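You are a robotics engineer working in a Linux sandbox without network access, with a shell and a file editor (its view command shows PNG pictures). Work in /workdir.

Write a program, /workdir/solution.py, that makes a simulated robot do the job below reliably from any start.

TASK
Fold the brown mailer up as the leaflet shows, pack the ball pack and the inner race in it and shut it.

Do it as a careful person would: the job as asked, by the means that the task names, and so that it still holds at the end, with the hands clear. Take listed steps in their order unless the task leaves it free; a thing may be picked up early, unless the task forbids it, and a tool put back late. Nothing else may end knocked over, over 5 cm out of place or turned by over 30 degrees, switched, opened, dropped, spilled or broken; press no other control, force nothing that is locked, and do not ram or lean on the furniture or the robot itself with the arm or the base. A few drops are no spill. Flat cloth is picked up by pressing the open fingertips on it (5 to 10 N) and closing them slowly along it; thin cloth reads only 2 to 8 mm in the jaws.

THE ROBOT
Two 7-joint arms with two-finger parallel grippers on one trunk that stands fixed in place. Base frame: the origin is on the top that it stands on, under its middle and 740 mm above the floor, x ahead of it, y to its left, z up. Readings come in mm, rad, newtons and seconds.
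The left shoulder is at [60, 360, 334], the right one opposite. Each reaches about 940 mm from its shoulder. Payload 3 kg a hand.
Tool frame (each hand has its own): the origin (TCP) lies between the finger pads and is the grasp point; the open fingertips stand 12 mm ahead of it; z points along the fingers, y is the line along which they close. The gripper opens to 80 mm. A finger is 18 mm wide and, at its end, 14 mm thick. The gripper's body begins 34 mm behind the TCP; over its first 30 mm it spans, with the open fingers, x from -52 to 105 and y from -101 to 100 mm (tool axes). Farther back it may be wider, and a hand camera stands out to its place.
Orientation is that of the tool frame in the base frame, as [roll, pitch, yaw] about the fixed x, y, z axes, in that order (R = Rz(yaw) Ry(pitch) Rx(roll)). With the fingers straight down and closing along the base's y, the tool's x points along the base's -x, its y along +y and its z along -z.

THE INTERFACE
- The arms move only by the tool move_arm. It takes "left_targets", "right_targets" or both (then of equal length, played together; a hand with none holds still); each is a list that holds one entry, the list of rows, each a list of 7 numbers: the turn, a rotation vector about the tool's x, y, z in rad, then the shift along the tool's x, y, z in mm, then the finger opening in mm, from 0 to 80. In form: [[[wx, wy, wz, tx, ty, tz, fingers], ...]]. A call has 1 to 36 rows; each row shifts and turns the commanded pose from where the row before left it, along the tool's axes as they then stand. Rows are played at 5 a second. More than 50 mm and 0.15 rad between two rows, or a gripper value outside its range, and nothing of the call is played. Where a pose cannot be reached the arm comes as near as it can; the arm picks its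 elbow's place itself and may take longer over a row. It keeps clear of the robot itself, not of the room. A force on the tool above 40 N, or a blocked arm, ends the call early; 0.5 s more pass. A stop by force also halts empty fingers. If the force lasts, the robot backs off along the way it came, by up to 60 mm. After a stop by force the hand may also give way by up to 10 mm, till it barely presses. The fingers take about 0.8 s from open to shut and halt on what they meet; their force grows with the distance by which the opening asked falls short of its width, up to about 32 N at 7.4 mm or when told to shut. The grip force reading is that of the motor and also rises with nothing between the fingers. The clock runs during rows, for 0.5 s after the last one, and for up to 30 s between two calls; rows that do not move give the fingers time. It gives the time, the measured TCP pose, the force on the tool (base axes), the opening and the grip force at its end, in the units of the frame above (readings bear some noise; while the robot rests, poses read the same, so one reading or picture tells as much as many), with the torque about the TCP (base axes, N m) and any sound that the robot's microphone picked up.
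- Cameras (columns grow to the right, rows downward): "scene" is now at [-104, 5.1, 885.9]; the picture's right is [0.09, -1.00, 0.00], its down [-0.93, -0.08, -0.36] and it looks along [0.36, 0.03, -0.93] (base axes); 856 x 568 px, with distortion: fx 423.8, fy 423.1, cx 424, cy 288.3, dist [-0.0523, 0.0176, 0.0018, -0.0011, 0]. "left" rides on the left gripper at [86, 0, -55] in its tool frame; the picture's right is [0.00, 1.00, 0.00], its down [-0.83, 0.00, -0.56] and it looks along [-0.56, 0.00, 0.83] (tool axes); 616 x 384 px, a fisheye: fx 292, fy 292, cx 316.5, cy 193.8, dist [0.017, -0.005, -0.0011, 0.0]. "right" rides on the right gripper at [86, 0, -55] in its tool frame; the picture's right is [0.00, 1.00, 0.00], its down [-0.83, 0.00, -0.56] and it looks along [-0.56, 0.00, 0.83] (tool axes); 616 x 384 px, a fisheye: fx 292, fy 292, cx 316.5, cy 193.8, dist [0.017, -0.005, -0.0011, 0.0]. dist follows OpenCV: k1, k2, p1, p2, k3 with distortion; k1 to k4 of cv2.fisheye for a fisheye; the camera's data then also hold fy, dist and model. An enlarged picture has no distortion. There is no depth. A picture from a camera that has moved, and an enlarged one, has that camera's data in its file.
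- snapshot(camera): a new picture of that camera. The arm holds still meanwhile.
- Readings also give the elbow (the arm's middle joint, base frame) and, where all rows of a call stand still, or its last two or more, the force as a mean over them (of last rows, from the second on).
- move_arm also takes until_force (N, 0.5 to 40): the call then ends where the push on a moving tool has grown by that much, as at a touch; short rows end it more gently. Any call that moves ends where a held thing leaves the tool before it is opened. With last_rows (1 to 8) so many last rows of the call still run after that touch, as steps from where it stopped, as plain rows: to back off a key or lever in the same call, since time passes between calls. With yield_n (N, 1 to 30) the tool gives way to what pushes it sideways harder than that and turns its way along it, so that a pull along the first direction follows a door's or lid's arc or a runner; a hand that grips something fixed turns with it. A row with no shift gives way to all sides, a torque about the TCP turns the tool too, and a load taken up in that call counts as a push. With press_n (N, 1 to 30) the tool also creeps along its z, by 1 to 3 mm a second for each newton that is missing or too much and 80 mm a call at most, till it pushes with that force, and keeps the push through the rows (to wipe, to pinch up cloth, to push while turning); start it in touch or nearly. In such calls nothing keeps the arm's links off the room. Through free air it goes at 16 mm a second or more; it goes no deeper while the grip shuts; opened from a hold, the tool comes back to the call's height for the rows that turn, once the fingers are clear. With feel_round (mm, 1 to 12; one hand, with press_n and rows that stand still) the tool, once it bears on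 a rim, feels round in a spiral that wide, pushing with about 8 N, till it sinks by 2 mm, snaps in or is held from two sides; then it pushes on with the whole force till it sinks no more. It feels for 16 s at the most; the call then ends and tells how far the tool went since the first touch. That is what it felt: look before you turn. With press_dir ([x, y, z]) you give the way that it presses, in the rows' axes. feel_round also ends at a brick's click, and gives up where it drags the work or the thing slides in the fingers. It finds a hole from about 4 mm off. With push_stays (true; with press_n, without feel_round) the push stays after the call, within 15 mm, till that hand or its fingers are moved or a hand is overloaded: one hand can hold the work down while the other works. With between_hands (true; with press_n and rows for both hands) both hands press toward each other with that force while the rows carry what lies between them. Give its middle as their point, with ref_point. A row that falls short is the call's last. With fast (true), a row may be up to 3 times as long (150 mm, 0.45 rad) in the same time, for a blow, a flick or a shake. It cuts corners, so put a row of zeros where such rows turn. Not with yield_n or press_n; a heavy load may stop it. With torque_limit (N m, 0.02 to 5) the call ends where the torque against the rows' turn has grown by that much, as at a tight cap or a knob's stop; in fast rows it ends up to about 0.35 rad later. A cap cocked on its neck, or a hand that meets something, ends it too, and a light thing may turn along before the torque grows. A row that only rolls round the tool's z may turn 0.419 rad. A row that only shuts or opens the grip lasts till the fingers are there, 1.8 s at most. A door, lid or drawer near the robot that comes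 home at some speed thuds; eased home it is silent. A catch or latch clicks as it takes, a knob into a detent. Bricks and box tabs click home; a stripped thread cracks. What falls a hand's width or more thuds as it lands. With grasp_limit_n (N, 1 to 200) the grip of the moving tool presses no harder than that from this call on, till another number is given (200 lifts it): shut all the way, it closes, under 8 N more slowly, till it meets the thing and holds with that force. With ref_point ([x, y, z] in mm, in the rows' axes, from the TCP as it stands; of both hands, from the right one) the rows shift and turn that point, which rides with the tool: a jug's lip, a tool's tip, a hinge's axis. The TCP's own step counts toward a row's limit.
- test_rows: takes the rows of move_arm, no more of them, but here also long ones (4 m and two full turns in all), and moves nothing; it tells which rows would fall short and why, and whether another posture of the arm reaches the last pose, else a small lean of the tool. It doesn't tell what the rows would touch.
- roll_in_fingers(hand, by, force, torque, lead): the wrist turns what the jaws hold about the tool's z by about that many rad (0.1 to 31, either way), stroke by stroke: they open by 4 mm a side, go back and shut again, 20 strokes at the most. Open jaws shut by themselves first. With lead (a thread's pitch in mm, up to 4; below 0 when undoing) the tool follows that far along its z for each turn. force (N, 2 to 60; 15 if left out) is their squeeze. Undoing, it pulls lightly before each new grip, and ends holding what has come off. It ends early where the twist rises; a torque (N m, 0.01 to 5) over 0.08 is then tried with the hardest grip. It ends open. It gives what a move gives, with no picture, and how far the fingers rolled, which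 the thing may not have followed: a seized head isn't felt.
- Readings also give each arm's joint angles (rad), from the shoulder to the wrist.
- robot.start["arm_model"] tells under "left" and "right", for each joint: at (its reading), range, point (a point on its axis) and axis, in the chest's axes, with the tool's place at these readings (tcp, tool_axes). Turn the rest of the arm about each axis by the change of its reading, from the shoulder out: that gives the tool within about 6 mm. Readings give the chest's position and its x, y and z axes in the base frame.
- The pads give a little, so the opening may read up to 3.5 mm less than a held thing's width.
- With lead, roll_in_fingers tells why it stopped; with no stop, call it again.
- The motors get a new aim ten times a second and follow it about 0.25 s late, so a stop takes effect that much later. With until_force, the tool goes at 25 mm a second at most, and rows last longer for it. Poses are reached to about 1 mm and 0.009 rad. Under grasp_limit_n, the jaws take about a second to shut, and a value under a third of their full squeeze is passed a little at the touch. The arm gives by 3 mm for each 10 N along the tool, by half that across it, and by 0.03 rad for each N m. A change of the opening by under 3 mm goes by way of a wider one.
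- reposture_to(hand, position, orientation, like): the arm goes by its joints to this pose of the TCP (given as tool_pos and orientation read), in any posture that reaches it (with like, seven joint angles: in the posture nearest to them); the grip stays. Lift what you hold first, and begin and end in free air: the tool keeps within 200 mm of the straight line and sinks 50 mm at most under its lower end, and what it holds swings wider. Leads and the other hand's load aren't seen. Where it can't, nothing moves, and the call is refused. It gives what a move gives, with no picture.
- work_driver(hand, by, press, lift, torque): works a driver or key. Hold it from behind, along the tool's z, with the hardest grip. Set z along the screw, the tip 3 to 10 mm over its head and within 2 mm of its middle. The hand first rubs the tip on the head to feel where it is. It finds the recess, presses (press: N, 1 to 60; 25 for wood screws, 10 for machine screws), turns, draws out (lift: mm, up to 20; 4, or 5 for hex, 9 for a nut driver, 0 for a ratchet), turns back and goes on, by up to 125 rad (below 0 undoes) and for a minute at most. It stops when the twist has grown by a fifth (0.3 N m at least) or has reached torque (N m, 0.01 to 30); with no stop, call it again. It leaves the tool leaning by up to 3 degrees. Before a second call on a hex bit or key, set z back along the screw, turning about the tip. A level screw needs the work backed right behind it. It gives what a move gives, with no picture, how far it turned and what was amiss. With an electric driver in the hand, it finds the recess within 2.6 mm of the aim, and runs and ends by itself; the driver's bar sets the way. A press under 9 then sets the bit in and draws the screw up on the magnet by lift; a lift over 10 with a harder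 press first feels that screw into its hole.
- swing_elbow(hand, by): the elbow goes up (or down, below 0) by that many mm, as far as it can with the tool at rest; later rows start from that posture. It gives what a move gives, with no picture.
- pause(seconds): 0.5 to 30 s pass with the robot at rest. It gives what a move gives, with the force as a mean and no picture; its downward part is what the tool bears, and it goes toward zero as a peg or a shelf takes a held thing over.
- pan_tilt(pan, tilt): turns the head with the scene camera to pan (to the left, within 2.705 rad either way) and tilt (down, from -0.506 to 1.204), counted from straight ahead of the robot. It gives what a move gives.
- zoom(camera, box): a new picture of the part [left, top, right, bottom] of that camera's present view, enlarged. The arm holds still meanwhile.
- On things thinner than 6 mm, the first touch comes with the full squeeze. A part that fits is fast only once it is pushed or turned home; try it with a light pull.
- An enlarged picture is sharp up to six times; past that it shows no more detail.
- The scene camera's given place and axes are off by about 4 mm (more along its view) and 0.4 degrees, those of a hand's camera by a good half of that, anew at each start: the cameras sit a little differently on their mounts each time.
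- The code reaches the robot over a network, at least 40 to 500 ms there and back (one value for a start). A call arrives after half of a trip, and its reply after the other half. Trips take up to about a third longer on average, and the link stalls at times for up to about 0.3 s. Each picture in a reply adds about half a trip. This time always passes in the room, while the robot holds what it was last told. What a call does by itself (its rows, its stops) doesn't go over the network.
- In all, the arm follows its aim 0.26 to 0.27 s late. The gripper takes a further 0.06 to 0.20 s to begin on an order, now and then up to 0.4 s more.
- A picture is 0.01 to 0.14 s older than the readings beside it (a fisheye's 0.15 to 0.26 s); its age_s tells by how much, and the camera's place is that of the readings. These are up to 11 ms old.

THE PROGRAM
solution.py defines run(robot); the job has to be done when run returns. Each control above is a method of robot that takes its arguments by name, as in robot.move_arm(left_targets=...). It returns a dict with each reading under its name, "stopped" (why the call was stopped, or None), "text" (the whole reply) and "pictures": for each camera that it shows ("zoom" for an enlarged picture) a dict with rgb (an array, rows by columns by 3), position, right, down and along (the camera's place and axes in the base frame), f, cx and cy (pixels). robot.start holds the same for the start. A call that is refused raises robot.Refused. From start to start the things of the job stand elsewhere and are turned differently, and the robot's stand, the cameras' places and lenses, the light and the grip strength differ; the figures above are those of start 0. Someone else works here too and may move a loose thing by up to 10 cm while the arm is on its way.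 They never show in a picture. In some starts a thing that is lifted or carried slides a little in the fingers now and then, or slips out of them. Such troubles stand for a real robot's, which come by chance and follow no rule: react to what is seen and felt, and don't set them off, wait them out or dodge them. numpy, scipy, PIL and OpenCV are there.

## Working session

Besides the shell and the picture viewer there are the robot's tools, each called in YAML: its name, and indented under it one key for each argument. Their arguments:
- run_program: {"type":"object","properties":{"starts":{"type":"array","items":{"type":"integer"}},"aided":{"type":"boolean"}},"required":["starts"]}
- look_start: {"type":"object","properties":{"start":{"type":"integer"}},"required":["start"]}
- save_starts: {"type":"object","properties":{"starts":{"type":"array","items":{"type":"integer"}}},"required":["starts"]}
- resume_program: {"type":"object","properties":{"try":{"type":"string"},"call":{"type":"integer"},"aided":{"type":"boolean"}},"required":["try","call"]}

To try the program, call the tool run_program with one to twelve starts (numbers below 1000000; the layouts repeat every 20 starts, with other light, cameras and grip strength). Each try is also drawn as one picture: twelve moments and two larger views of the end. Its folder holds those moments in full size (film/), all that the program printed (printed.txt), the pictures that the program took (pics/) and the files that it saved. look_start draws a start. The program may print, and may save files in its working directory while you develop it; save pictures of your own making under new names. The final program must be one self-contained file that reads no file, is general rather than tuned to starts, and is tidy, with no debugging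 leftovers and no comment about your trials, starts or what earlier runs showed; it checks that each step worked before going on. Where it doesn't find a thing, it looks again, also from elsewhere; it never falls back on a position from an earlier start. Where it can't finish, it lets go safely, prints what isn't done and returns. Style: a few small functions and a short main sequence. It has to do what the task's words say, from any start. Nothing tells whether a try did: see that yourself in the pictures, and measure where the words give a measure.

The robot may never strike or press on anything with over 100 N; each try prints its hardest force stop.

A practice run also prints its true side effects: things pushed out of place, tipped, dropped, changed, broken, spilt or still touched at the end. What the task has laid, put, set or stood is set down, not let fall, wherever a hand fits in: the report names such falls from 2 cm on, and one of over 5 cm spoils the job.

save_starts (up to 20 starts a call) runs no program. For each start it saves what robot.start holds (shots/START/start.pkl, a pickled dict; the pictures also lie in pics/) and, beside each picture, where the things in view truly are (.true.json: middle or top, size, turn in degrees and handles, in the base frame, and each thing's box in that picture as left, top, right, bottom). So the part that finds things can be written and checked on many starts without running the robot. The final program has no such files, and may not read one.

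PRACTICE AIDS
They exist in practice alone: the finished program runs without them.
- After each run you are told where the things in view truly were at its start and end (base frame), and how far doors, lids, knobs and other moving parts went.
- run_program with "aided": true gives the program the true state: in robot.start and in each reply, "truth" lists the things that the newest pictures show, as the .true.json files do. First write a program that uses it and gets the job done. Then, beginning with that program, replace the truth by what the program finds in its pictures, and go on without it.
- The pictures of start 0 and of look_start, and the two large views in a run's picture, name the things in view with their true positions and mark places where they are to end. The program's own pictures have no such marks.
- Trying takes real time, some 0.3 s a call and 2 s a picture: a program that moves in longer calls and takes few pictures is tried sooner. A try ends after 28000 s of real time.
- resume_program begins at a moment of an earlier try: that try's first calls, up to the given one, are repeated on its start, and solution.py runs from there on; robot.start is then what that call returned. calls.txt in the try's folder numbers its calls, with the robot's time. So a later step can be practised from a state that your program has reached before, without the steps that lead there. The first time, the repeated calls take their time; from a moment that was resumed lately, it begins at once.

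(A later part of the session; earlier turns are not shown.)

```bash
cd /workdir; ls dev; cat solution.py
```

```text
MUJOCO_LOG.TXT
__pycache__
core.py
drive.py
fitik.py
full.py
g1.py
g10.py
g11.py
g12.py
g13.py
g2.py
g3.py
g4.py
g5.py
g6.py
g7.py
g8.py
g9.py
ghost.py
hand.pkl
job.py
job_v1.py
job_v2.py
job_v3.py
job_v4.py
kin.py
lg.sh
lib.py
log.txt
mont.py
ortho.py
post.py
r1.py
stages.py
starts.py
t1.py
t2.py
t3.py
t4.py
t5.py
t6.py
t7.py
t8.py
twin.py
v1.py
v2.py
vision.py
import sys; sys.path.insert(0,'/workdir/dev')
from stages import *
def up(arms):
    for h in NAME: arms.go(h,(vec(*arms.aim[h][0][:2],330),arms.aim[h][1],80)); rest(arms,h)
def run(robot):
    arms,eyes=begin(robot)
    try:
        rest(arms,LEFT,RIGHT); eyes.calibrate(); eyes.aside(LEFT); eyes.aside(RIGHT)
        try: clear_table(arms,eyes)
        except Failed as e: print('FAILED',e); up(arms)
        bring_to_edge(arms,eyes); walls(arms,eyes)
        side(arms,eyes,LEFT,35); side(arms,eyes,RIGHT,0,PACK)
        try: packing(arms,eyes)
        except Failed as e: print('FAILED',e); up(arms)
        wing(arms,eyes,RIGHT); wing(arms,eyes,LEFT,Place(320,0,0),SHUT)
        arms.robot.chunk=6
        closing(arms,eyes)
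        arms.robot.pause(seconds=3)
    except Failed as e: print('FAILED',e)
    eyes.box()
```

```bash
cd /workdir/dev; cat core.py
```

```text
import re

import numpy as np
import cv2
from scipy.optimize import minimize
from scipy.spatial.transform import Rotation

X, Y, Z = np.eye(3)
LEFT, RIGHT = 1, -1
NAME = {LEFT: "left", RIGHT: "right"}
DOWN = np.diag([-1.0, 1.0, -1.0])
CELL, STIFFNESS = 538, 3.1


class Failed(Exception):
    """A step did not do what it should."""


def vec(*v):
    return np.array(v, float)


def rot(axis, degrees):
    return Rotation.from_rotvec(np.radians(degrees) * axis).as_matrix()


def lean(azimuth, pitch):
    """Fingers down, the wrist leaning by pitch toward azimuth, the camera on the other side."""
    return rot(Z, azimuth) @ rot(Y, pitch) @ DOWN


def between(a, b, step, turn):
    """Poses on the straight way from pose a to pose b, without a."""
    w = Rotation.from_matrix(a[1].T @ b[1]).as_rotvec()
    n = int(max(1, np.ceil(np.linalg.norm(b[0] - a[0]) / step), np.ceil(np.linalg.norm(w) / turn)))
    return [(a[0] + (b[0] - a[0]) * k / n, a[1] @ Rotation.from_rotvec(w * k / n).as_matrix())
            for k in range(1, n + 1)]


class Place:
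    """A level frame on the table."""

    def __init__(self, x, y, heading):
        self.at, self.heading, self.axes = vec(x, y, 0), (heading + 180) % 360 - 180, rot(Z, heading)

    def point(self, *p):
        return self.at + self.axes @ np.ravel(p)

    def local(self, p):
        return (p - self.at) @ self.axes

    def pose(self, p, axes):
        return self.point(p), self.axes @ axes

    def turned(self, degrees):
        return Place(*self.at[:2], self.heading + degrees)


class Chain:
    """The links of one arm, worked out for many postures at once."""

    def __init__(self, start, hand):
        model, chest = start["arm_model"][NAME[hand]], np.array(start["chest position"])
        self.hand, self.at, self.axis = hand, np.array(model["at"]), np.array(model["axis"])
        self.point, self.tcp = model["point"] + chest, model["tcp"] + chest
        self.tool, (self.low, self.high) = np.array(model["tool_axes"]).T, np.array(model["range"]).T

    def place(self, q):
        turn, shift, points, axes = np.tile(np.eye(3), (len(q), 1, 1)), 0, [], []
        for j in range(7):
            points.append(turn @ self.point[j] + shift)
            axes.append(turn @ self.axis[j])
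            turn = turn @ Rotation.from_rotvec(np.outer(q[:, j] - self.at[j], self.axis[j])).as_matrix()
            shift = points[-1] - turn @ self.point[j]
        return np.stack(points, 1), np.stack(axes, 1), turn @ self.tcp + shift, turn @ self.tool

    def follow(self, q, pose, steps):
        """Goes to a pose with the least turning of the joints, as the arm itself does."""
        for _ in range(steps):
            points, axes, p, tool = self.place(q)
            miss = np.hstack([(pose[0] - p) / 300, Rotation.from_matrix(pose[1] @ tool.transpose(0, 2, 1)).as_rotvec()])
            jacobian = np.concatenate([np.cross(axes, p[:, None] - points) / 300, axes], 2)
            change = jacobian @ np.linalg.solve(jacobian.transpose(0, 2, 1) @ jacobian + 1e-4 * np.eye(6), miss[..., None])
            q = q + change[..., 0] / np.maximum(1, abs(change).max(1) / 0.4)
        return q, np.linalg.norm(miss, axis=1)

    def balls(self, q):
        """Middles and radii of balls that fill the arm, from the upper arm to the hand."""
        points, axes, p, tool = self.place(q)
        elbow, wrist, flange, along = points[:, 3], points[:, 4], points[:, 6], tool[..., 2]
        fore = axes[:, 4] * np.sign(((wrist - elbow) * axes[:, 4]).sum(1, keepdims=True))
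        bulge, over = 70 * axes[:, 5], flange - 135 * along
        balls = [((points[:, 1] + points[:, 2]) / 2, 62), (points[:, 2], 60), (elbow + 62 * axes[:, 3], 56), (elbow - 62 * axes[:, 3], 56),
                 (wrist - 290 * fore, 58), (wrist - 170 * fore + 0.8 * bulge, 48), (wrist + bulge, 52), (wrist - bulge / 6, 52),
                 ((wrist + over) / 2 - bulge / 5, 46), (over, 48), (flange - 85 * along, 46), (flange - 30 * along, 46)]
        balls += [(p + tool @ ball[:3], ball[3]) for ball in ([0, 75, -62, 28], [0, -75, -62, 28], [0, 0, -55, 36], [94, 0, -66, 24])]
        return np.stack([ball[0] for ball in balls], 1), vec(*[ball[1] for ball in balls])

    def gaps(self, q, others):
        """Clearances in mm to all that the arm has to keep off."""
        middles, radii = self.balls(q)
        x, y, z = np.moveaxis(middles, 2, 0)
        foot = np.hypot(np.hypot(x - self.point[0, 0], abs(y) - abs(self.point[0, 1])), np.maximum(z - 334, 0))
        return {"cell": CELL - abs(y) - radii, "post": np.hypot(x - 425, y + CELL) - 35 - radii, "mast": np.hypot(x, y) - 45 - radii,
                "leaflet": np.maximum(x + 96, z - 400) - radii, "table": (np.maximum(z, x - 412) - radii)[:, :12] + 10,
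                "foot": (foot - radii - vec(*[80] * 12, 112, 112, 112, 80))[:, 4:], "elbow": y[:, 2:4] * self.hand - np.minimum(110, y[:, 14:15] * self.hand + 220), "twist": 150 * (1.7 - abs(q[:, 2:3])),
                "stops": 150 * np.minimum(q - self.low, self.high - q),
                "arm": (np.linalg.norm(middles[:, :, None] - others[0], axis=3) - radii[:, None] - others[1]).min(2)}

    def room(self, q, others):
        return np.stack([gap.min(1) for gap in self.gaps(q, others).values()])

    def best_posture(self, now, poses, others, count):
        """The posture at the first pose that leaves most room on the way there and through the other poses, and that room."""
        seeds = np.random.default_rng(0).uniform([-1.3, 0, -1.3, 1.8, -1.4, 0.3, -3.4], [1.6, 0.8, 1.6, 2.8, 1.4, 1.8, 1.9], (count, 7))
        first, miss = self.follow(np.vstack([now, seeds]), poses[0], 25)
        first = first[miss < 0.003]
        if not len(first):
            return None, -np.inf
        rooms, start = [], self.place(now[None])[2]
        for share in np.linspace(0.15, 1, 7):
            q = now + share * (first - now)
            astray = np.linalg.norm(self.place(q)[2] - start - share * (poses[0][0] - start), axis=1)
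            rooms.append([*self.room(q, others) + max(0.4 - share, 0) * 60, 110 - astray])
        q = first
        for a, b in zip(poses, poses[1:]):
            for pose in between(a, b, 40, 0.2):
                q, miss = self.follow(q, pose, 3)
                rooms.append([*self.room(q, others), 45 - 3000 * np.maximum(miss - 0.003, 0)])
        room = 45 - np.linalg.norm(np.maximum(45 - np.min(rooms, 0), 0), 4, axis=0)
        best = np.argmax(room - 2 * np.linalg.norm(first - now, axis=1) - 3 * abs(first[:, 2]))
        return first[best], room[best]


class Arms:
    """Keeps the commanded poses and plays ways through (position, axes[, opening]) stops."""

    def __init__(self, robot):
        self.robot, self.reading = robot, robot.start
        self.chain = {h: Chain(robot.start, h) for h in NAME}
        self.aim = {h: self.pose(h) for h in NAME}
        self.opening = {h: float(np.clip(self.read(h, "finger_gap"), 0, 80)) for h in NAME}
        self.bearing = set()

    def read(self, hand, what):
        return np.array(self.reading[f"{NAME[hand]}_{what}"], float)

    def pose(self, hand):
        return self.read(hand, "tool_pos"), Rotation.from_euler("xyz", self.read(hand, "orientation")).as_matrix()

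    def track(self, hand, stops, step, turn):
        """One (position, axes, opening) for each row."""
        track = [(*self.aim[hand], self.opening[hand])]
        for stop in stops:
            way, gap = between(track[-1], stop, step, turn), track[-1][2]
            gaps = np.linspace(gap, stop[2] if len(stop) > 2 else gap, len(way) + 1)[1:]
            track += [(*pose, gap) for pose, gap in zip(way, gaps)]
        return track[1:]

    def rows(self, hand, track):
        steps = zip([self.aim[hand], *track], track)
        return [[[*Rotation.from_matrix(a[1].T @ b[1]).as_rotvec().tolist(), *((b[0] - a[0]) @ a[1]).tolist(), float(b[2])] for a, b in steps]]

    def reaches(self, hand, poses):
        rows = self.rows(hand, [(*pose, 80) for pose in poses])
        return "every row is in reach" in self.robot.test_rows(**{f"{NAME[hand]}_targets": rows})["text"]

    def play(self, ways, step=40, turn=0.13, jolts=2, **options):
        """Moves the hands together, going on gently after a short jolt. Returns whether a touch that was asked for ended it."""
        tracks = {h: [(*self.aim[h], self.opening[h])] for h in self.bearing}
        tracks.update({h: self.track(h, stops, step, turn) for h, stops in ways.items()})
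        while count := max(map(len, tracks.values())):
            tracks = {h: t + t[-1:] * (count - len(t)) for h, t in tracks.items()}
            self.reading = self.robot.move_arm(**{f"{NAME[h]}_targets": self.rows(h, t[:36]) for h, t in tracks.items()}, **options)
            stopped = self.reading["stopped"] or ("out of reach" if "out of reach" in self.reading["text"] else "")
            for h, t in tracks.items():
                self.aim[h], self.opening[h] = t[:36][-1][:2], t[:36][-1][2]
            self.aim.update({h: self.pose(h) for h in NAME if stopped or h not in tracks})
            if "as much as was asked" in stopped:
                return True
            if not stopped:
                tracks = {h: t[36:] for h, t in tracks.items()}
                continue
            row, jolts = re.search(r"row (\d+).*(passed its limit|left the tool)", stopped), jolts - 1
            if not row or jolts < 0:
                raise Failed(stopped)
            k = max(int(row[1]) - 2, 0)
            back = {h: between(self.aim[h], t[k], 1.5, 0.03) for h, t in tracks.items()}
            count = max(map(len, back.values()))
            tracks = {h: [(*pose, t[k][2]) for pose in back[h] + back[h][-1:] * (count - len(back[h]))] + t[k:] for h, t in tracks.items()}
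        return False

    def go(self, hand, *stops, **options):
        return self.play({hand: stops}, **options)

    def shifted(self, hand, *by):
        return self.aim[hand][0] + np.ravel(by), self.aim[hand][1]

    def fingers(self, hand, opening, **options):
        self.go(hand, *[(*self.aim[hand], opening)] * 4, **options)
        return float(self.read(hand, "finger_gap"))

    def touch_down(self, hand, depth, force=2.5):
        if not self.go(hand, self.shifted(hand, 0, 0, -depth), step=0.7, until_force=force):
            raise Failed("nothing under the fingers")

    def press(self, hand, force):
        """Bears down on what the hand touches, and keeps that up while the other hand works."""
        self.go(hand, self.shifted(hand, 0, 0, -force / STIFFNESS), step=0.7)
        self.bearing.add(hand)

    def plan(self, hand, poses, count=160):
        others = self.chain[-hand].balls(self.read(-hand, "joint angles")[None])
        return self.chain[hand].best_posture(self.read(hand, "joint angles"), poses, others, count)

    def prepare(self, hand, pose, *later):
        """Goes to a pose through free air, in a posture that suits the later ones."""
        like, _ = self.plan(hand, [pose, *later])
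        if like is None:
            raise Failed("a pose is out of reach")
        try:
            self.reading = self.robot.reposture_to(
                hand=NAME[hand], position=pose[0].tolist(), like=like.tolist(),
                orientation=Rotation.from_matrix(pose[1]).as_euler("xyz").tolist())
        except self.robot.Refused as refusal:
            raise Failed(refusal) from None
        self.aim.update({h: self.pose(h) for h in NAME if h not in self.bearing})


def fingertip(axes, toward, opening=0):
    """From the TCP to the fingers' corner that stands out most in a direction."""
    side = np.tanh(6 * (toward @ axes))
    return axes @ vec(8 * side[0], (13 + opening / 2) * side[1], 11.5)
```

```bash
cd /workdir/dev; cat job.py
```

```text
from core import *

FRONT, SIDE, HEIGHT, LID = 56.5, 93.0, 66.5, 110.5


def rest(arms, *hands):
    for hand in hands:
        arms.prepare(hand, (vec(540, 290 * hand, 330), DOWN))


def nudge(arms, blank, side, degrees):
    """Pushes one side flap forward by its back edge, so that the blank swings about its other side."""
    hand, edge, pivot = -side, vec(-53.5, 178 * side, 0), vec(-68, -99 * side, 0)
    start = blank.point(edge - 18 * X)
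    axes = lean(hand * np.interp(abs(start[1]), [100, 180], [0, 25]), 40)
    tip = fingertip(axes, -Z) - 2.1 * Z
    start = start - tip
    arms.prepare(hand, (start + vec(170, 0, 130), axes), (start, axes), (start + 200 * X, axes))
    arms.go(hand, (start + 30 * Z, axes, 0), (start + 3 * Z, axes), (start + 3 * Z, axes))
    sag = (arms.aim[hand][0] - arms.pose(hand)[0]) * Z
    way = [blank.point(pivot + rot(Z, -side * a) @ (edge - 5 * X - pivot)) - tip for a in np.linspace(0, degrees, 2 + int(degrees / 3))]
    arms.go(hand, (start + sag + Z, axes), *[(p + sag, axes) for p in (start, *way)], step=9, jolts=5)
    arms.go(hand, arms.shifted(hand, -6, 0, 12), arms.shifted(hand, 80, 0, 190))
    rest(arms, hand)


def bring_to_edge(arms, eyes):
    """Walks the flat blank forward till its front wall juts out over the table's edge."""
    for _ in range(7):
        blank = eyes.flat_blank()
        short = eyes.edge - 62 - 68 - blank.point(-68, 0, 0)[0]
        if short < 18 and abs(blank.heading) < 9:
            return blank
        swing = max(np.degrees(short / 99), abs(blank.heading))
        beyond = min((swing - abs(blank.heading)) / 2, 24)
        nudge(arms, blank, LEFT if blank.heading > 0 else RIGHT, abs(blank.heading) + (beyond if beyond > 5 else 2 * beyond))
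    raise Failed("the blank did not come to the table's edge")


def hold_down(arms, hand, place, point, pitch, force=18, opening=60):
    """Bears on the card with both fingertips."""
    p, axes = place.pose(point, pitch)
    p = p - fingertip(axes, -Z)
    arms.prepare(hand, (p + 130 * Z, axes), (p, axes))
    arms.go(hand, (p + 100 * Z, axes, opening), (p + 5 * Z, axes))
    arms.touch_down(hand, 9)
    arms.press(hand, force)


def lift_off(arms, hand):
    arms.bearing.discard(hand)
    arms.go(hand, arms.shifted(hand, 0, 0, 12), arms.shifted(hand, 0, 0, 115))


def raise_front_wall(arms, blank):
    hand = max(NAME, key=lambda h: blank.point(110, 76 * h, 0)[0])

    def behind(angle, radius=55):
        axes = lean(33 * hand + 0.7 * blank.heading, np.interp(angle, [30, 108], [85, 60]))
        swing = blank.axes @ rot(Y, -angle)
        spot = blank.point(FRONT, 79 * hand, 1.5) + swing @ vec(radius, 0, -1.5)
        return spot - fingertip(axes, swing @ vec(-0.2, 0, 1)), axes

    hold_down(arms, -hand, blank, (-10, 40 * hand, 3), lean(10 * hand, -10))
    p, axes = behind(0)
    arms.prepare(hand, (p + vec(60, 40 * hand, 130), axes), *map(behind, range(0, 109, 27)))
    arms.go(hand, (p + vec(45, 30 * hand, -10), axes, 0), (p - 8 * Z, axes))
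    arms.go(hand, *map(behind, range(0, 109, 4)))
    arms.go(hand, *map(behind, range(100, 40, -8)), (behind(48)[0] + vec(50, 30 * hand, 20), behind(48)[1]))
    lift_off(arms, -hand)
    arms.go(hand, arms.shifted(hand, 0, 0, 110))
    rest(arms, hand, -hand)


def places(box, goals):
    """Places in small steps from the box's through the goals."""
    way = [box]
    for goal in goals:
        last, turn = way[-1], (goal.heading - way[-1].heading + 180) % 360 - 180
        count = 1 + int(max(abs(turn) / 4, np.linalg.norm(goal.at - last.at) / 10))
        way += [Place(*(last.at + k * (goal.at - last.at))[:2], last.heading + k * turn) for k in np.arange(1, count + 1) / count]
    return way


def grip_front_wall(arms, hand, box, slant, offset, above, *goals):
    """Grips the leaning front wall, offset from its middle, so that it can be taken through the goals. Returns the box's new place."""
    height = 16 + 23 * np.cos(np.radians(slant))
    box = Place(*box.point((4.5 - height) * np.tan(np.radians(slant)), 0, 0)[:2], box.heading)
    way = [place.pose((-FRONT, offset * hand, height), lean(-90 * hand, -10)) for place in places(box, goals)]
    p, axes = way[0]
    clear = p - 0.35 * slant * box.axes[:, 0]
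    arms.prepare(hand, (clear + above * Z, axes), *way, (way[-1][0] + 80 * Z, way[-1][1]))
    arms.go(hand, (clear + 70 * Z, axes, 56), (clear + 10 * Z, axes), (p, axes), (p, axes))
    if not 0.5 < arms.fingers(hand, 0) < 6:
        raise Failed("the front wall is not in the fingers")
    arms.go(hand, (vec(*p[:2], arms.pose(hand)[0][2] - 1), axes))
    arms.bearing.add(hand)
    return box


def slide(arms, hand, box, *goals):
    """Takes the gripped box through the goals."""
    p, axes = box.local(arms.aim[hand][0]), box.axes.T @ arms.aim[hand][1]
    arms.go(hand, *[place.pose(p + Z, axes) for place in places(box, goals)], goals[-1].pose(p, axes))
    return goals[-1]


def let_go(arms, hand, opening=70, height=130):
    arms.bearing.discard(hand)
    p, axes = arms.pose(hand)
    arms.go(hand, *[(p + Z, axes, opening)] * 6)
    arms.go(hand, (p + 80 * Z, axes), (vec(*p[:2], height), axes))


def turn_round(arms, eyes, blank):
    x = eyes.edge - 80
    goals = Place(x, 0, 170), Place(x, -30, 135), Place(x, -70, 90), Place(x - 10, -30, 45), Place(x - 26, 0, 12), Place(x - 26, 50, 0)
    box = grip_front_wall(arms, RIGHT, blank.turned(180), 35, 42, 150, *goals)
    slide(arms, RIGHT, box, *goals)
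    let_go(arms, RIGHT)


def raise_back_wall(arms, box):
    """The left hand swings the lid up and right over, so that the back wall stays upright; the right hand holds the blank down."""
    def behind(angle, radius=135, y=118):
        swing, axes = rot(Y, -angle), lean(np.interp(angle, [80, 126], [70, 20]), np.interp(angle, [80, 126, 150], [85, 48, 30]))
        spot = vec(FRONT, y, 1.5) + swing @ vec(radius, 0, -1.5)
        return box.pose(spot - fingertip(axes, swing @ Z), axes)

    hold_down(arms, RIGHT, box, (-24, 10, 3), lean(14, 0))
    over = [*map(behind, range(30, 131, 4)), behind(130, 120, 60), behind(128, 57, 15)]
    p, axes = behind(0)
    arms.prepare(LEFT, (p + vec(50, 30, 140), axes), behind(0), *over[::5], over[-1])
    arms.go(LEFT, (p + vec(30, 40, -18), axes, 0), (p - 18 * Z, axes))
    arms.go(LEFT, *map(behind, range(0, 89, 4)), *map(behind, range(84, 29, -6)))
    lift_off(arms, RIGHT)
    hold_down(arms, RIGHT, box, (0, -198, 3), lean(90, 0), 26, 72)
    arms.go(LEFT, *over, step=12)
    flat = [behind(130 + 1.5 * k, 57 - k / 10, 15) for k in range(25)]
    arms.go(LEFT, *flat, *flat[-1:] * 11)
    arms.go(LEFT, behind(140, 57, 15), behind(128, 57, 15), step=2)
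    arms.go(LEFT, *over[:9:-1], step=12)
    arms.go(LEFT, arms.shifted(LEFT, 30, 15, 0), arms.shifted(LEFT, 60, 15, 110))
    lift_off(arms, RIGHT)


def station(eyes, side):
    return Place(eyes.edge - 48, 15 * side, -28 * side)


def fold_flap(arms, hand, box, end, crease, height, roll, gap):
    """Sweeps an ear or a wing round, then pinches it back on its panel so that it stays in. end: 1 at the back, -1 at the front."""
    def at(inward, y, opening=0, roll=0):
        """Puts the middle of the fingertips there, counted from the crease."""
        axes = rot(Y, -roll) @ lean(90 * hand, 70)
        return (*box.pose(vec(end * (FRONT - inward), (crease + y) * hand, height) - 12 * axes[:, 2], axes), opening)

    arms.go(hand, at(-52, 100), at(-52, 70), at(-50, 40))
    arms.go(hand, at(0, 40), at(33, 37), at(36, 20), at(35, 8), step=9)
    arms.go(hand, at(20, 8, 28, roll), at(3, 8, 66, roll), at(3, 8, 66, roll), at(3, -14.5, 66, roll), step=9)
    arms.go(hand, *[at(3, -14.5, opening, roll) for opening in (55, 44, 33, 24, gap, gap, gap)])
    arms.go(hand, at(3, -14.5, 30, roll), at(3, -14.5, 50, roll), at(3, 30, 50, roll), at(3, 100, 0, roll), step=20)


def fold_ears(arms, hand, box):
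    arms.prepare(hand, *[box.pose(p, lean(90 * hand, 70)) for p in ((-70, 215 * hand, 150), (-55, 85 * hand, 43), (105, 140 * hand, 43))])
    fold_flap(arms, hand, box, -1, 89.5, 38, 0, 10.5)
    fold_flap(arms, hand, box, 1, 89.5, 38, 15, 13)
    arms.go(hand, arms.shifted(hand, 0, 0, 90))


def fold_wing(arms, hand, box):
    arms.prepare(hand, *[box.pose(p, lean(90 * hand, 70)) for p in ((105, 215 * hand, 190), (105, 135 * hand, 126), (20, 80 * hand, 126))])
    fold_flap(arms, hand, box, 1, 82.5, 122, 0, 5)
    arms.go(hand, arms.shifted(hand, 0, 0, 70))


def straddle(hand, box, y, z, tilt=0, opening=80):
    """The pose over a side wall that puts the middle of the inner fingertip at y, z."""
    axes = rot(X, -hand * tilt) @ DOWN
    return (*box.pose(vec(-6, y * hand, z) - axes @ vec(0, -(7 + opening / 2) * hand, 12), axes), opening)


def raise_side(arms, hand, box):
    def at(*where):
        return straddle(hand, box, *where)

    def under(angle):
        spot = vec(0, SIDE, 1.5) + rot(X, angle) @ vec(0, np.interp(angle, [30, 90], [123, 112]), -9)
        return at(*spot[1:], np.interp(angle, [0, 50, 95], [50, 50, 0]), np.interp(angle, [50, 90], [0, 80]))

    arms.prepare(hand, at(270, 110, 50, 0), at(250, -20, 50, 0), under(0), under(45), under(90), at(50, 80), at(76, 32, 0, 11))
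    arms.go(hand, at(250, -20, 50, 0), at(217, -20, 50, 0), at(217, -14, 50, 0))
    arms.go(hand, *map(under, range(-4, 96, 4)))


def roll_in(arms, hand, box):
    def at(*where):
        return straddle(hand, box, *where)

    arms.go(hand, at(85, 113), at(70, 105), at(58, 92), at(52, 78), at(50, 64), at(52, 50, 0, 70), at(54, 36, -2, 52), at(57, 26, -4, 36), step=7)
    arms.go(hand, at(66, 26, -4, 23), at(74, 26, -4, 14), at(80, 26, -4, 7), step=2)
    arms.go(hand, *[at(80, 26, -4, 0)] * 4)
    arms.go(hand, at(79, 26, 0, 6.5), at(79, 16, 0, 6.5), step=1)
    arms.fingers(hand, 0)
    arms.fingers(hand, 24)
    arms.go(hand, at(62, 32, 0, 40), at(62, 32, 0, 40), at(62, 130, 0, 40), at(130, 260, 0, 40))


def way_out(box, hand, axes):
    """From just over the walls up and over the open lid."""
    return [(box.point(-35, -40 * hand, 265), axes), (box.point(60, 0, 320), axes)]


def from_foot(item):
    """The hand on the item's side, that arm's foot, and the item's distance and direction from it."""
    hand = LEFT if item.at[1] > 0 else RIGHT
    foot = vec(60, 360 * hand, 0)
    x, y, _ = item.at - foot
    return hand, foot, np.hypot(x, y), np.degrees(np.arctan2(y, x))


def around(item, axes, above=0):
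    """The pose that has the fingertips half way down an item, or that much higher."""
    return item.point(0, 0, 9 + above) - 12 * axes[:, 2], axes


def choose_grip(arms, name, item):
    """Azimuth and pitch of the most upright grip that leaves the arm room."""
    def way(azimuth, pitch):
        return [around(item, lean(azimuth, pitch), above) for above in (130, 0)]

    hand, _, _, direction = from_foot(item)
    tried = []
    for pitch in 12, 25, 40, 55:
        for azimuth in direction + np.arange(-75, 76, 15):
            skew = abs((item.heading - azimuth + 45) % 90 - 45) * (name == "ball pack")
            if skew < 26:
                tried.append((arms.plan(hand, way(azimuth, pitch), 24)[1] - skew / 3 - abs(azimuth) / 20, azimuth, pitch))
        if max(tried)[0] > 8:
            break
    for _, *grip in sorted(tried, reverse=True)[:8]:
        if arms.reaches(hand, way(*grip)):
            return grip
    raise Failed(f"the {name} is out of reach")


def carry(arms, eyes, name, item, axes, way):
    """Grips an item and sets it down at the end of a way."""
    hand = from_foot(item)[0]
    arms.prepare(hand, around(item, axes, 130), around(item, axes), *way)
    arms.go(hand, *[(*around(item, axes, 90), 80)] * 4)
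    item = eyes.item_below(hand, name, item)
    arms.go(hand, *[around(item, axes, above) for above in (25, 0, 0)], step=25)
    width = arms.fingers(hand, 0)
    if not 30 < width < 60:
        raise Failed(f"the {name} is not in the fingers")
    arms.go(hand, around(item, axes, 14), *way[:-1], step=25)
    arms.go(hand, way[-1], step=3)
    arms.fingers(hand, width + 7)


def park(arms, eyes, name, item, azimuth, pitch):
    """Takes an item round the arm's foot and sets it down clear of the card, where a nearly upright hand can take it."""
    hand, foot, distance, direction = from_foot(item)
    stops = [(max(distance, 165), k, 14) for k in (0.75, 0.5, 0.25, 0)] + [(285, 0, 12), (285, 0, 0.5)]
    way = [around(Place(*(foot + r * rot(Z, k * direction)[:, 0])[:2], 0), lean(k * azimuth, max(pitch, 12)), z) for r, k, z in stops]
    carry(arms, eyes, name, item, lean(azimuth, pitch), way)
    arms.go(hand, (*arms.shifted(hand, 0, 0, 0), 80), *[arms.shifted(hand, 0, 0, z) for z in (0, 0, 50)], arms.shifted(hand, 60, -20 * hand, 150))
    rest(arms, hand)


def pack(arms, eyes, box, name, item, azimuth, pitch, y):
    """Carries an item low over the table to the box, lifts it over the side wall and sets it down at y."""
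    hand, side = from_foot(item)[0], np.sign(box.local(item.at)[1])
    way = [box.pose((-15, 205 * side, 48), lean(0, 8))] + [box.pose((-15, *p), DOWN) for p in ((150 * side, 108), (y, 108), (y, 47), (y, 37))]
    carry(arms, eyes, name, item, lean(azimuth, pitch), way)
    arms.go(hand, box.pose((-15, y, 120), DOWN), *way_out(box, hand, way[-1][1]))
    rest(arms, hand)


def on_lid(box, angle, along, out, turn, facing):
    """A point of the lid, closed by angle, and the axes of a hand that closes across the lid's crease, turned forward by turn."""
    return box.pose(vec(FRONT, 0, HEIGHT) + rot(Y, -angle) @ vec(out, 0, along), rot(Y, -turn) @ lean(90 * facing, 0))


def crease_tuck(arms, hand, box, facing):
    """Grips the upright tuck and bends it forward."""
    way = [on_lid(box, 0, LID + 48 * np.cos(a), -48 * np.sin(a), np.degrees(a), facing) for a in np.radians(np.linspace(0, 88, 15))]
    p, axes = way[0]
    arms.prepare(hand, (p + 70 * Z, axes), *way[::7], on_lid(box, 0, LID + 10, -110, 88, facing))
    arms.go(hand, (p + 40 * Z, axes, 50), (p, axes))
    if not 0.5 < arms.fingers(hand, 0) < 6:
        raise Failed("the tuck is not in the fingers")
    arms.go(hand, *way, *way[-1:] * 3, *way[-2:6:-1])
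    arms.fingers(hand, 40)
    arms.go(hand, arms.shifted(hand, -60 * arms.aim[hand][1][:, 2]))


def shut_lid(arms, hand, box, facing):
    """Takes the tuck's crease between the fingers, leads the tuck in behind the front wall and pushes the lid home."""
    def at(angle, along, out, opening, turn=None):
        """Puts the inner edge of the rear fingertip there."""
        p, axes = on_lid(box, angle, along, out, angle if turn is None else turn, facing)
        return p - axes @ vec(0, -opening / 2 * facing, 12), axes, opening

    wedge = [at(0, LID + 2 + 43 * np.cos(a), 60 - 43 * np.sin(a), 46) for a in np.radians(np.linspace(10, 90, 11))]
    wedge += [at(0, 103, 13, 42), at(0, 97, 7, 36), at(0, 96, 1.5, 30)]
    swing = [at(angle, 96, 1.5, 30) for angle in range(4, 65, 4)]
    home = [at(64 + k / 2, 96, 1.5, 30, 64 - 4 * k) for k in range(1, 17)] + [at(angle, 96, 1.5, 30, 0) for angle in range(74, 93)]
    arms.prepare(hand, at(0, 215, 52, 46), wedge[-1], swing[7], swing[-1], home[-1])
    arms.go(hand, at(0, 170, 52, 46))
    for way in wedge, swing, home:
        arms.go(hand, *way, step=7)
    arms.go(hand, arms.shifted(hand, 0, 0, 15), step=3)
    arms.go(hand, arms.shifted(hand, 0, 0, 170))
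```

```bash
cd /workdir/dev; cat stages.py drive.py; cat lg.sh
```

```text
from drive import *
def angle(arms,name,default=-1): return lib.truth(arms.robot.snapshot(camera='scene')).get(name,{}).get('now',default)
def walls(arms,eyes):
    raise_front_wall(arms,eyes.flat_blank()); turn_round(arms,eyes,eyes.flat_blank())
    raise_back_wall(arms,eyes.box()); rest(arms,LEFT,RIGHT)
def leave(arms,hand,box):
    let_go(arms,hand,40,130); arms.go(hand,*way_out(box,hand,arms.aim[hand][1])); rest(arms,hand)
def side(arms,eyes,hand,slant,*then):
    here=station(eyes,hand)
    slide(arms,-hand,grip_front_wall(arms,-hand,eyes.box(),slant,66,235,here,*then),here); eyes.box()
    fold_ears(arms,hand,here); raise_side(arms,hand,here)
    roll_in(arms,hand,here); eyes.shot(NAME[hand]); rest(arms,hand)
    leave(arms,-hand,slide(arms,-hand,here,*then) if then else here)
def wing(arms,eyes,hand,*then):
    here=station(eyes,hand)
    slide(arms,-hand,grip_front_wall(arms,-hand,eyes.box(),0,40,235,here,*then),here); eyes.box()
    arms.robot.chunk=8; fold_wing(arms,hand,here); arms.robot.chunk=0; rest(arms,hand)
    leave(arms,-hand,slide(arms,-hand,here,*then) if then else here)
def packing(arms,eyes):
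    for name,y in ('inner race',-28),('ball pack',25):
        item=eyes.item(name); grip=choose_grip(arms,name,item); print(name,item.at,grip)
        pack(arms,eyes,eyes.box(),name,item,*grip,y)
def clear_table(arms,eyes):
    for name in 'inner race','ball pack':
        item=eyes.item(name); grip=choose_grip(arms,name,item); print(name,item.at,grip)
        if grip[1]>25 or item.at[0]>300 and abs(item.at[1])<295: park(arms,eyes,name,item,*grip)
def closing(arms,eyes):
    crease_tuck(arms,RIGHT,eyes.box(),-1); rest(arms,RIGHT); shut_lid(arms,RIGHT,eyes.box(),-1); rest(arms,RIGHT)
PACK=Place(325,0,0); SHUT=Place(320,0,90)
import sys,os,traceback; sys.path.insert(0,'/workdir/dev')
from job import *
import job, core, lib
np.set_printoptions(precision=1,suppress=True,linewidth=200)
class Spy:
    """logs each call"""
    chunk=0
    def __init__(s,robot,level=1): s.r=robot; s.start=robot.start; s.n=0; s.Refused=robot.Refused; s.level=level; s.last=robot.start
    def __getattr__(s,name):
        f=getattr(s.r,name)
        if name=='test_rows': return f
        def call(**kw):
            keys=[k for k in kw if k.endswith('_targets')]
            if name=='move_arm' and s.chunk and len(kw[keys[0]][0])>s.chunk and 'press_n' not in kw and 'until_force' not in kw:
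                for i in range(0,len(kw[keys[0]][0]),s.chunk):
                    r=call(**{**kw,**{k:[kw[k][0][i:i+s.chunk]] for k in keys}})
                    if r['stopped']: break
                return r
            r=f(**kw); s.n+=1; s.last=r
            st=[x.name for x in traceback.extract_stack() if x.filename.endswith('job.py')]; ln=[x.lineno for x in traceback.extract_stack() if x.filename.endswith('job.py')]
            hs=[h for h in ('left','right') if h+'_targets' in kw or kw.get('hand')==h]
            t=' '.join('%s p%s F%s g%.1f %s'%(h[0],np.round(r[h+'_tool_pos'],1).tolist(),str(np.round(r[h+'_force']).astype(int).tolist())+('T%.2f'%np.linalg.norm(r[h+'_wrist_torque']) if np.linalg.norm(r.get(h+'_wrist_torque',0))>0.15 else ''),r[h+'_finger_gap'],np.round(r[h+'_joint angles'],1).tolist() if name!='move_arm' else '') for h in hs).replace(', ',',')
            txt=r.get('text','') or ''; snd=[l[:200] for l in txt.split('\n') if l.strip() and not l.startswith(('time','left_','right_','chest','head pan','stopped','truth','{','[',' ','left joints','right joints','stops so far')) and name!='snapshot']
            with open('log.txt','a') as o: print(s.n,'%.0f'%r.get('time',0),name[:4],'%s:%s'%(st[-1][:12],ln[-1]) if st else '',t,(r.get('stopped') or '')[:75],*snd,'|',brief(r),file=o)
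            return r
        return call
SH={'front wall':'F','back wall':'B','lid':'L','tuck':'T','tuck flap':'T','front ear':'fe','back ear':'be','outer wall':'o','wall top':'t','inner wall':'i','lid wing':'w'}
def brief(r):
    T=lib.truth(r); out=[]
    for n,t in T.items():
        if 'now' in t and abs(t['now'])>=2.5:
            w=n.split(); out.append((w[0][0]+SH.get(' '.join(w[1:]),n) if w[0] in('left','right') else SH.get(n,n))+'%.0f'%t['now'])
    b=T.get('base')
    return ' '.join(out)+(' @%.0f,%.0f,%.0f y%.0f t%.0f'%(*b['centre'],b['yaw']%360,b['tilt']) if b else '')
EDGE={}
import json,vision
class TrueEyes:
    def __init__(s,arms,edge=400): s.arms=arms; s.edge=edge; s.k=0
    def shot(s,camera,zoom=None):
        r=s.arms.robot.zoom(camera=camera,box=zoom) if zoom else s.arms.robot.snapshot(camera=camera)
        pic=r['pictures']['zoom' if zoom else camera]; s.k+=1; name='look%03d'%s.k
        tag='/'.join(x.name for x in traceback.extract_stack() if x.filename.endswith(('job.py','stages.py','drive.py')) and x.name!='shot')
        lib.save(name+'.png',pic['rgb'])
        meta={k:(v.tolist() if hasattr(v,'tolist') else v) for k,v in pic.items() if k!='rgb'}
        meta.update(tag=tag,camera=camera,zoom=zoom,truth=r.get('truth'),joints={NAME[h]:s.arms.read(h,'joint angles').tolist() for h in NAME},gaps={NAME[h]:float(s.arms.read(h,'finger_gap')) for h in NAME})
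        json.dump(meta,open(name+'.json','w')); return r
    def flat_blank(s):
        r=s.shot('scene'); T=lib.truth(r); flat=max([abs(t.get('now',0)) for t in T.values()])<3
        px=vision.project(r['pictures']['scene'],np.array([[x,y,0] for x in(-60 if flat else 60,700) for y in(-330,330)]))
        s.shot('scene',[int(v) for v in(*px.min(0),*px.max(0))])
        if 'base' not in T: raise Failed('no base seen')
        B=lib.fitbox(r) if flat else lib.truebox(r)
        return Place(B.o[0],B.o[1],np.degrees(np.arctan2(B.R[1,0],B.R[0,0])))
    def calibrate(s):
        b=s.flat_blank()
        for az in 0,180:
            axes=lean(az,30); s.arms.prepare(RIGHT,(vec(320,0,360)-axes@vec(86,0,-55),axes)); s.shot('right')
        rest(s.arms,RIGHT)
    def aside(s,hand):
        s.arms.prepare(hand,(vec(370,310*hand,220),lean(0,45))); r=s.shot(NAME[hand]); rest(s.arms,hand); return r
    def item(s,name):
        T=lib.truth(s.shot('scene'))
        if name not in T: T=lib.truth(s.aside(LEFT if name=='ball pack' else RIGHT))
        t=T[name]; return Place(*t['centre'][:2],t['yaw'])
    def item_below(s,hand,name,item):
        t=lib.truth(s.shot(NAME[hand])).get(name)
        if t and np.hypot(*(item.at[:2]-t['centre'][:2]))>2: print('MOVED',name,item.at,t['centre'])
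        return Place(*t['centre'][:2],t['yaw']) if t else item
    def box(s): return s.flat_blank().turned(180)

def begin(robot,edge=400):
    if 'arm_model' not in robot.start:
        import pickle; robot.start['arm_model']=pickle.load(open('/workdir/shots/0/start.pkl','rb'))['arm_model']
    arms=Arms(Spy(robot))
    for h in NAME:
        if arms.opening[h]<5: arms.opening[h]=0
    return arms,TrueEyes(arms,edge)
#!/bin/bash
# lg.sh [from] [to] : log of the newest run (Q=1 keeps joint angles)
d=${D:-$(ls -d /workdir/runs/* | tail -1)}; echo $d; sed -n "${1:-1},${2:-\$}p" $d/log.txt | { [ -n "$Q" ] && cat || sed 's/ \[[-0-9.,]*\]//'; } | sed 's/stopped in //; s/the force on the tool//; s/ move / /; s/  */ /g' | cut -c1-260
```

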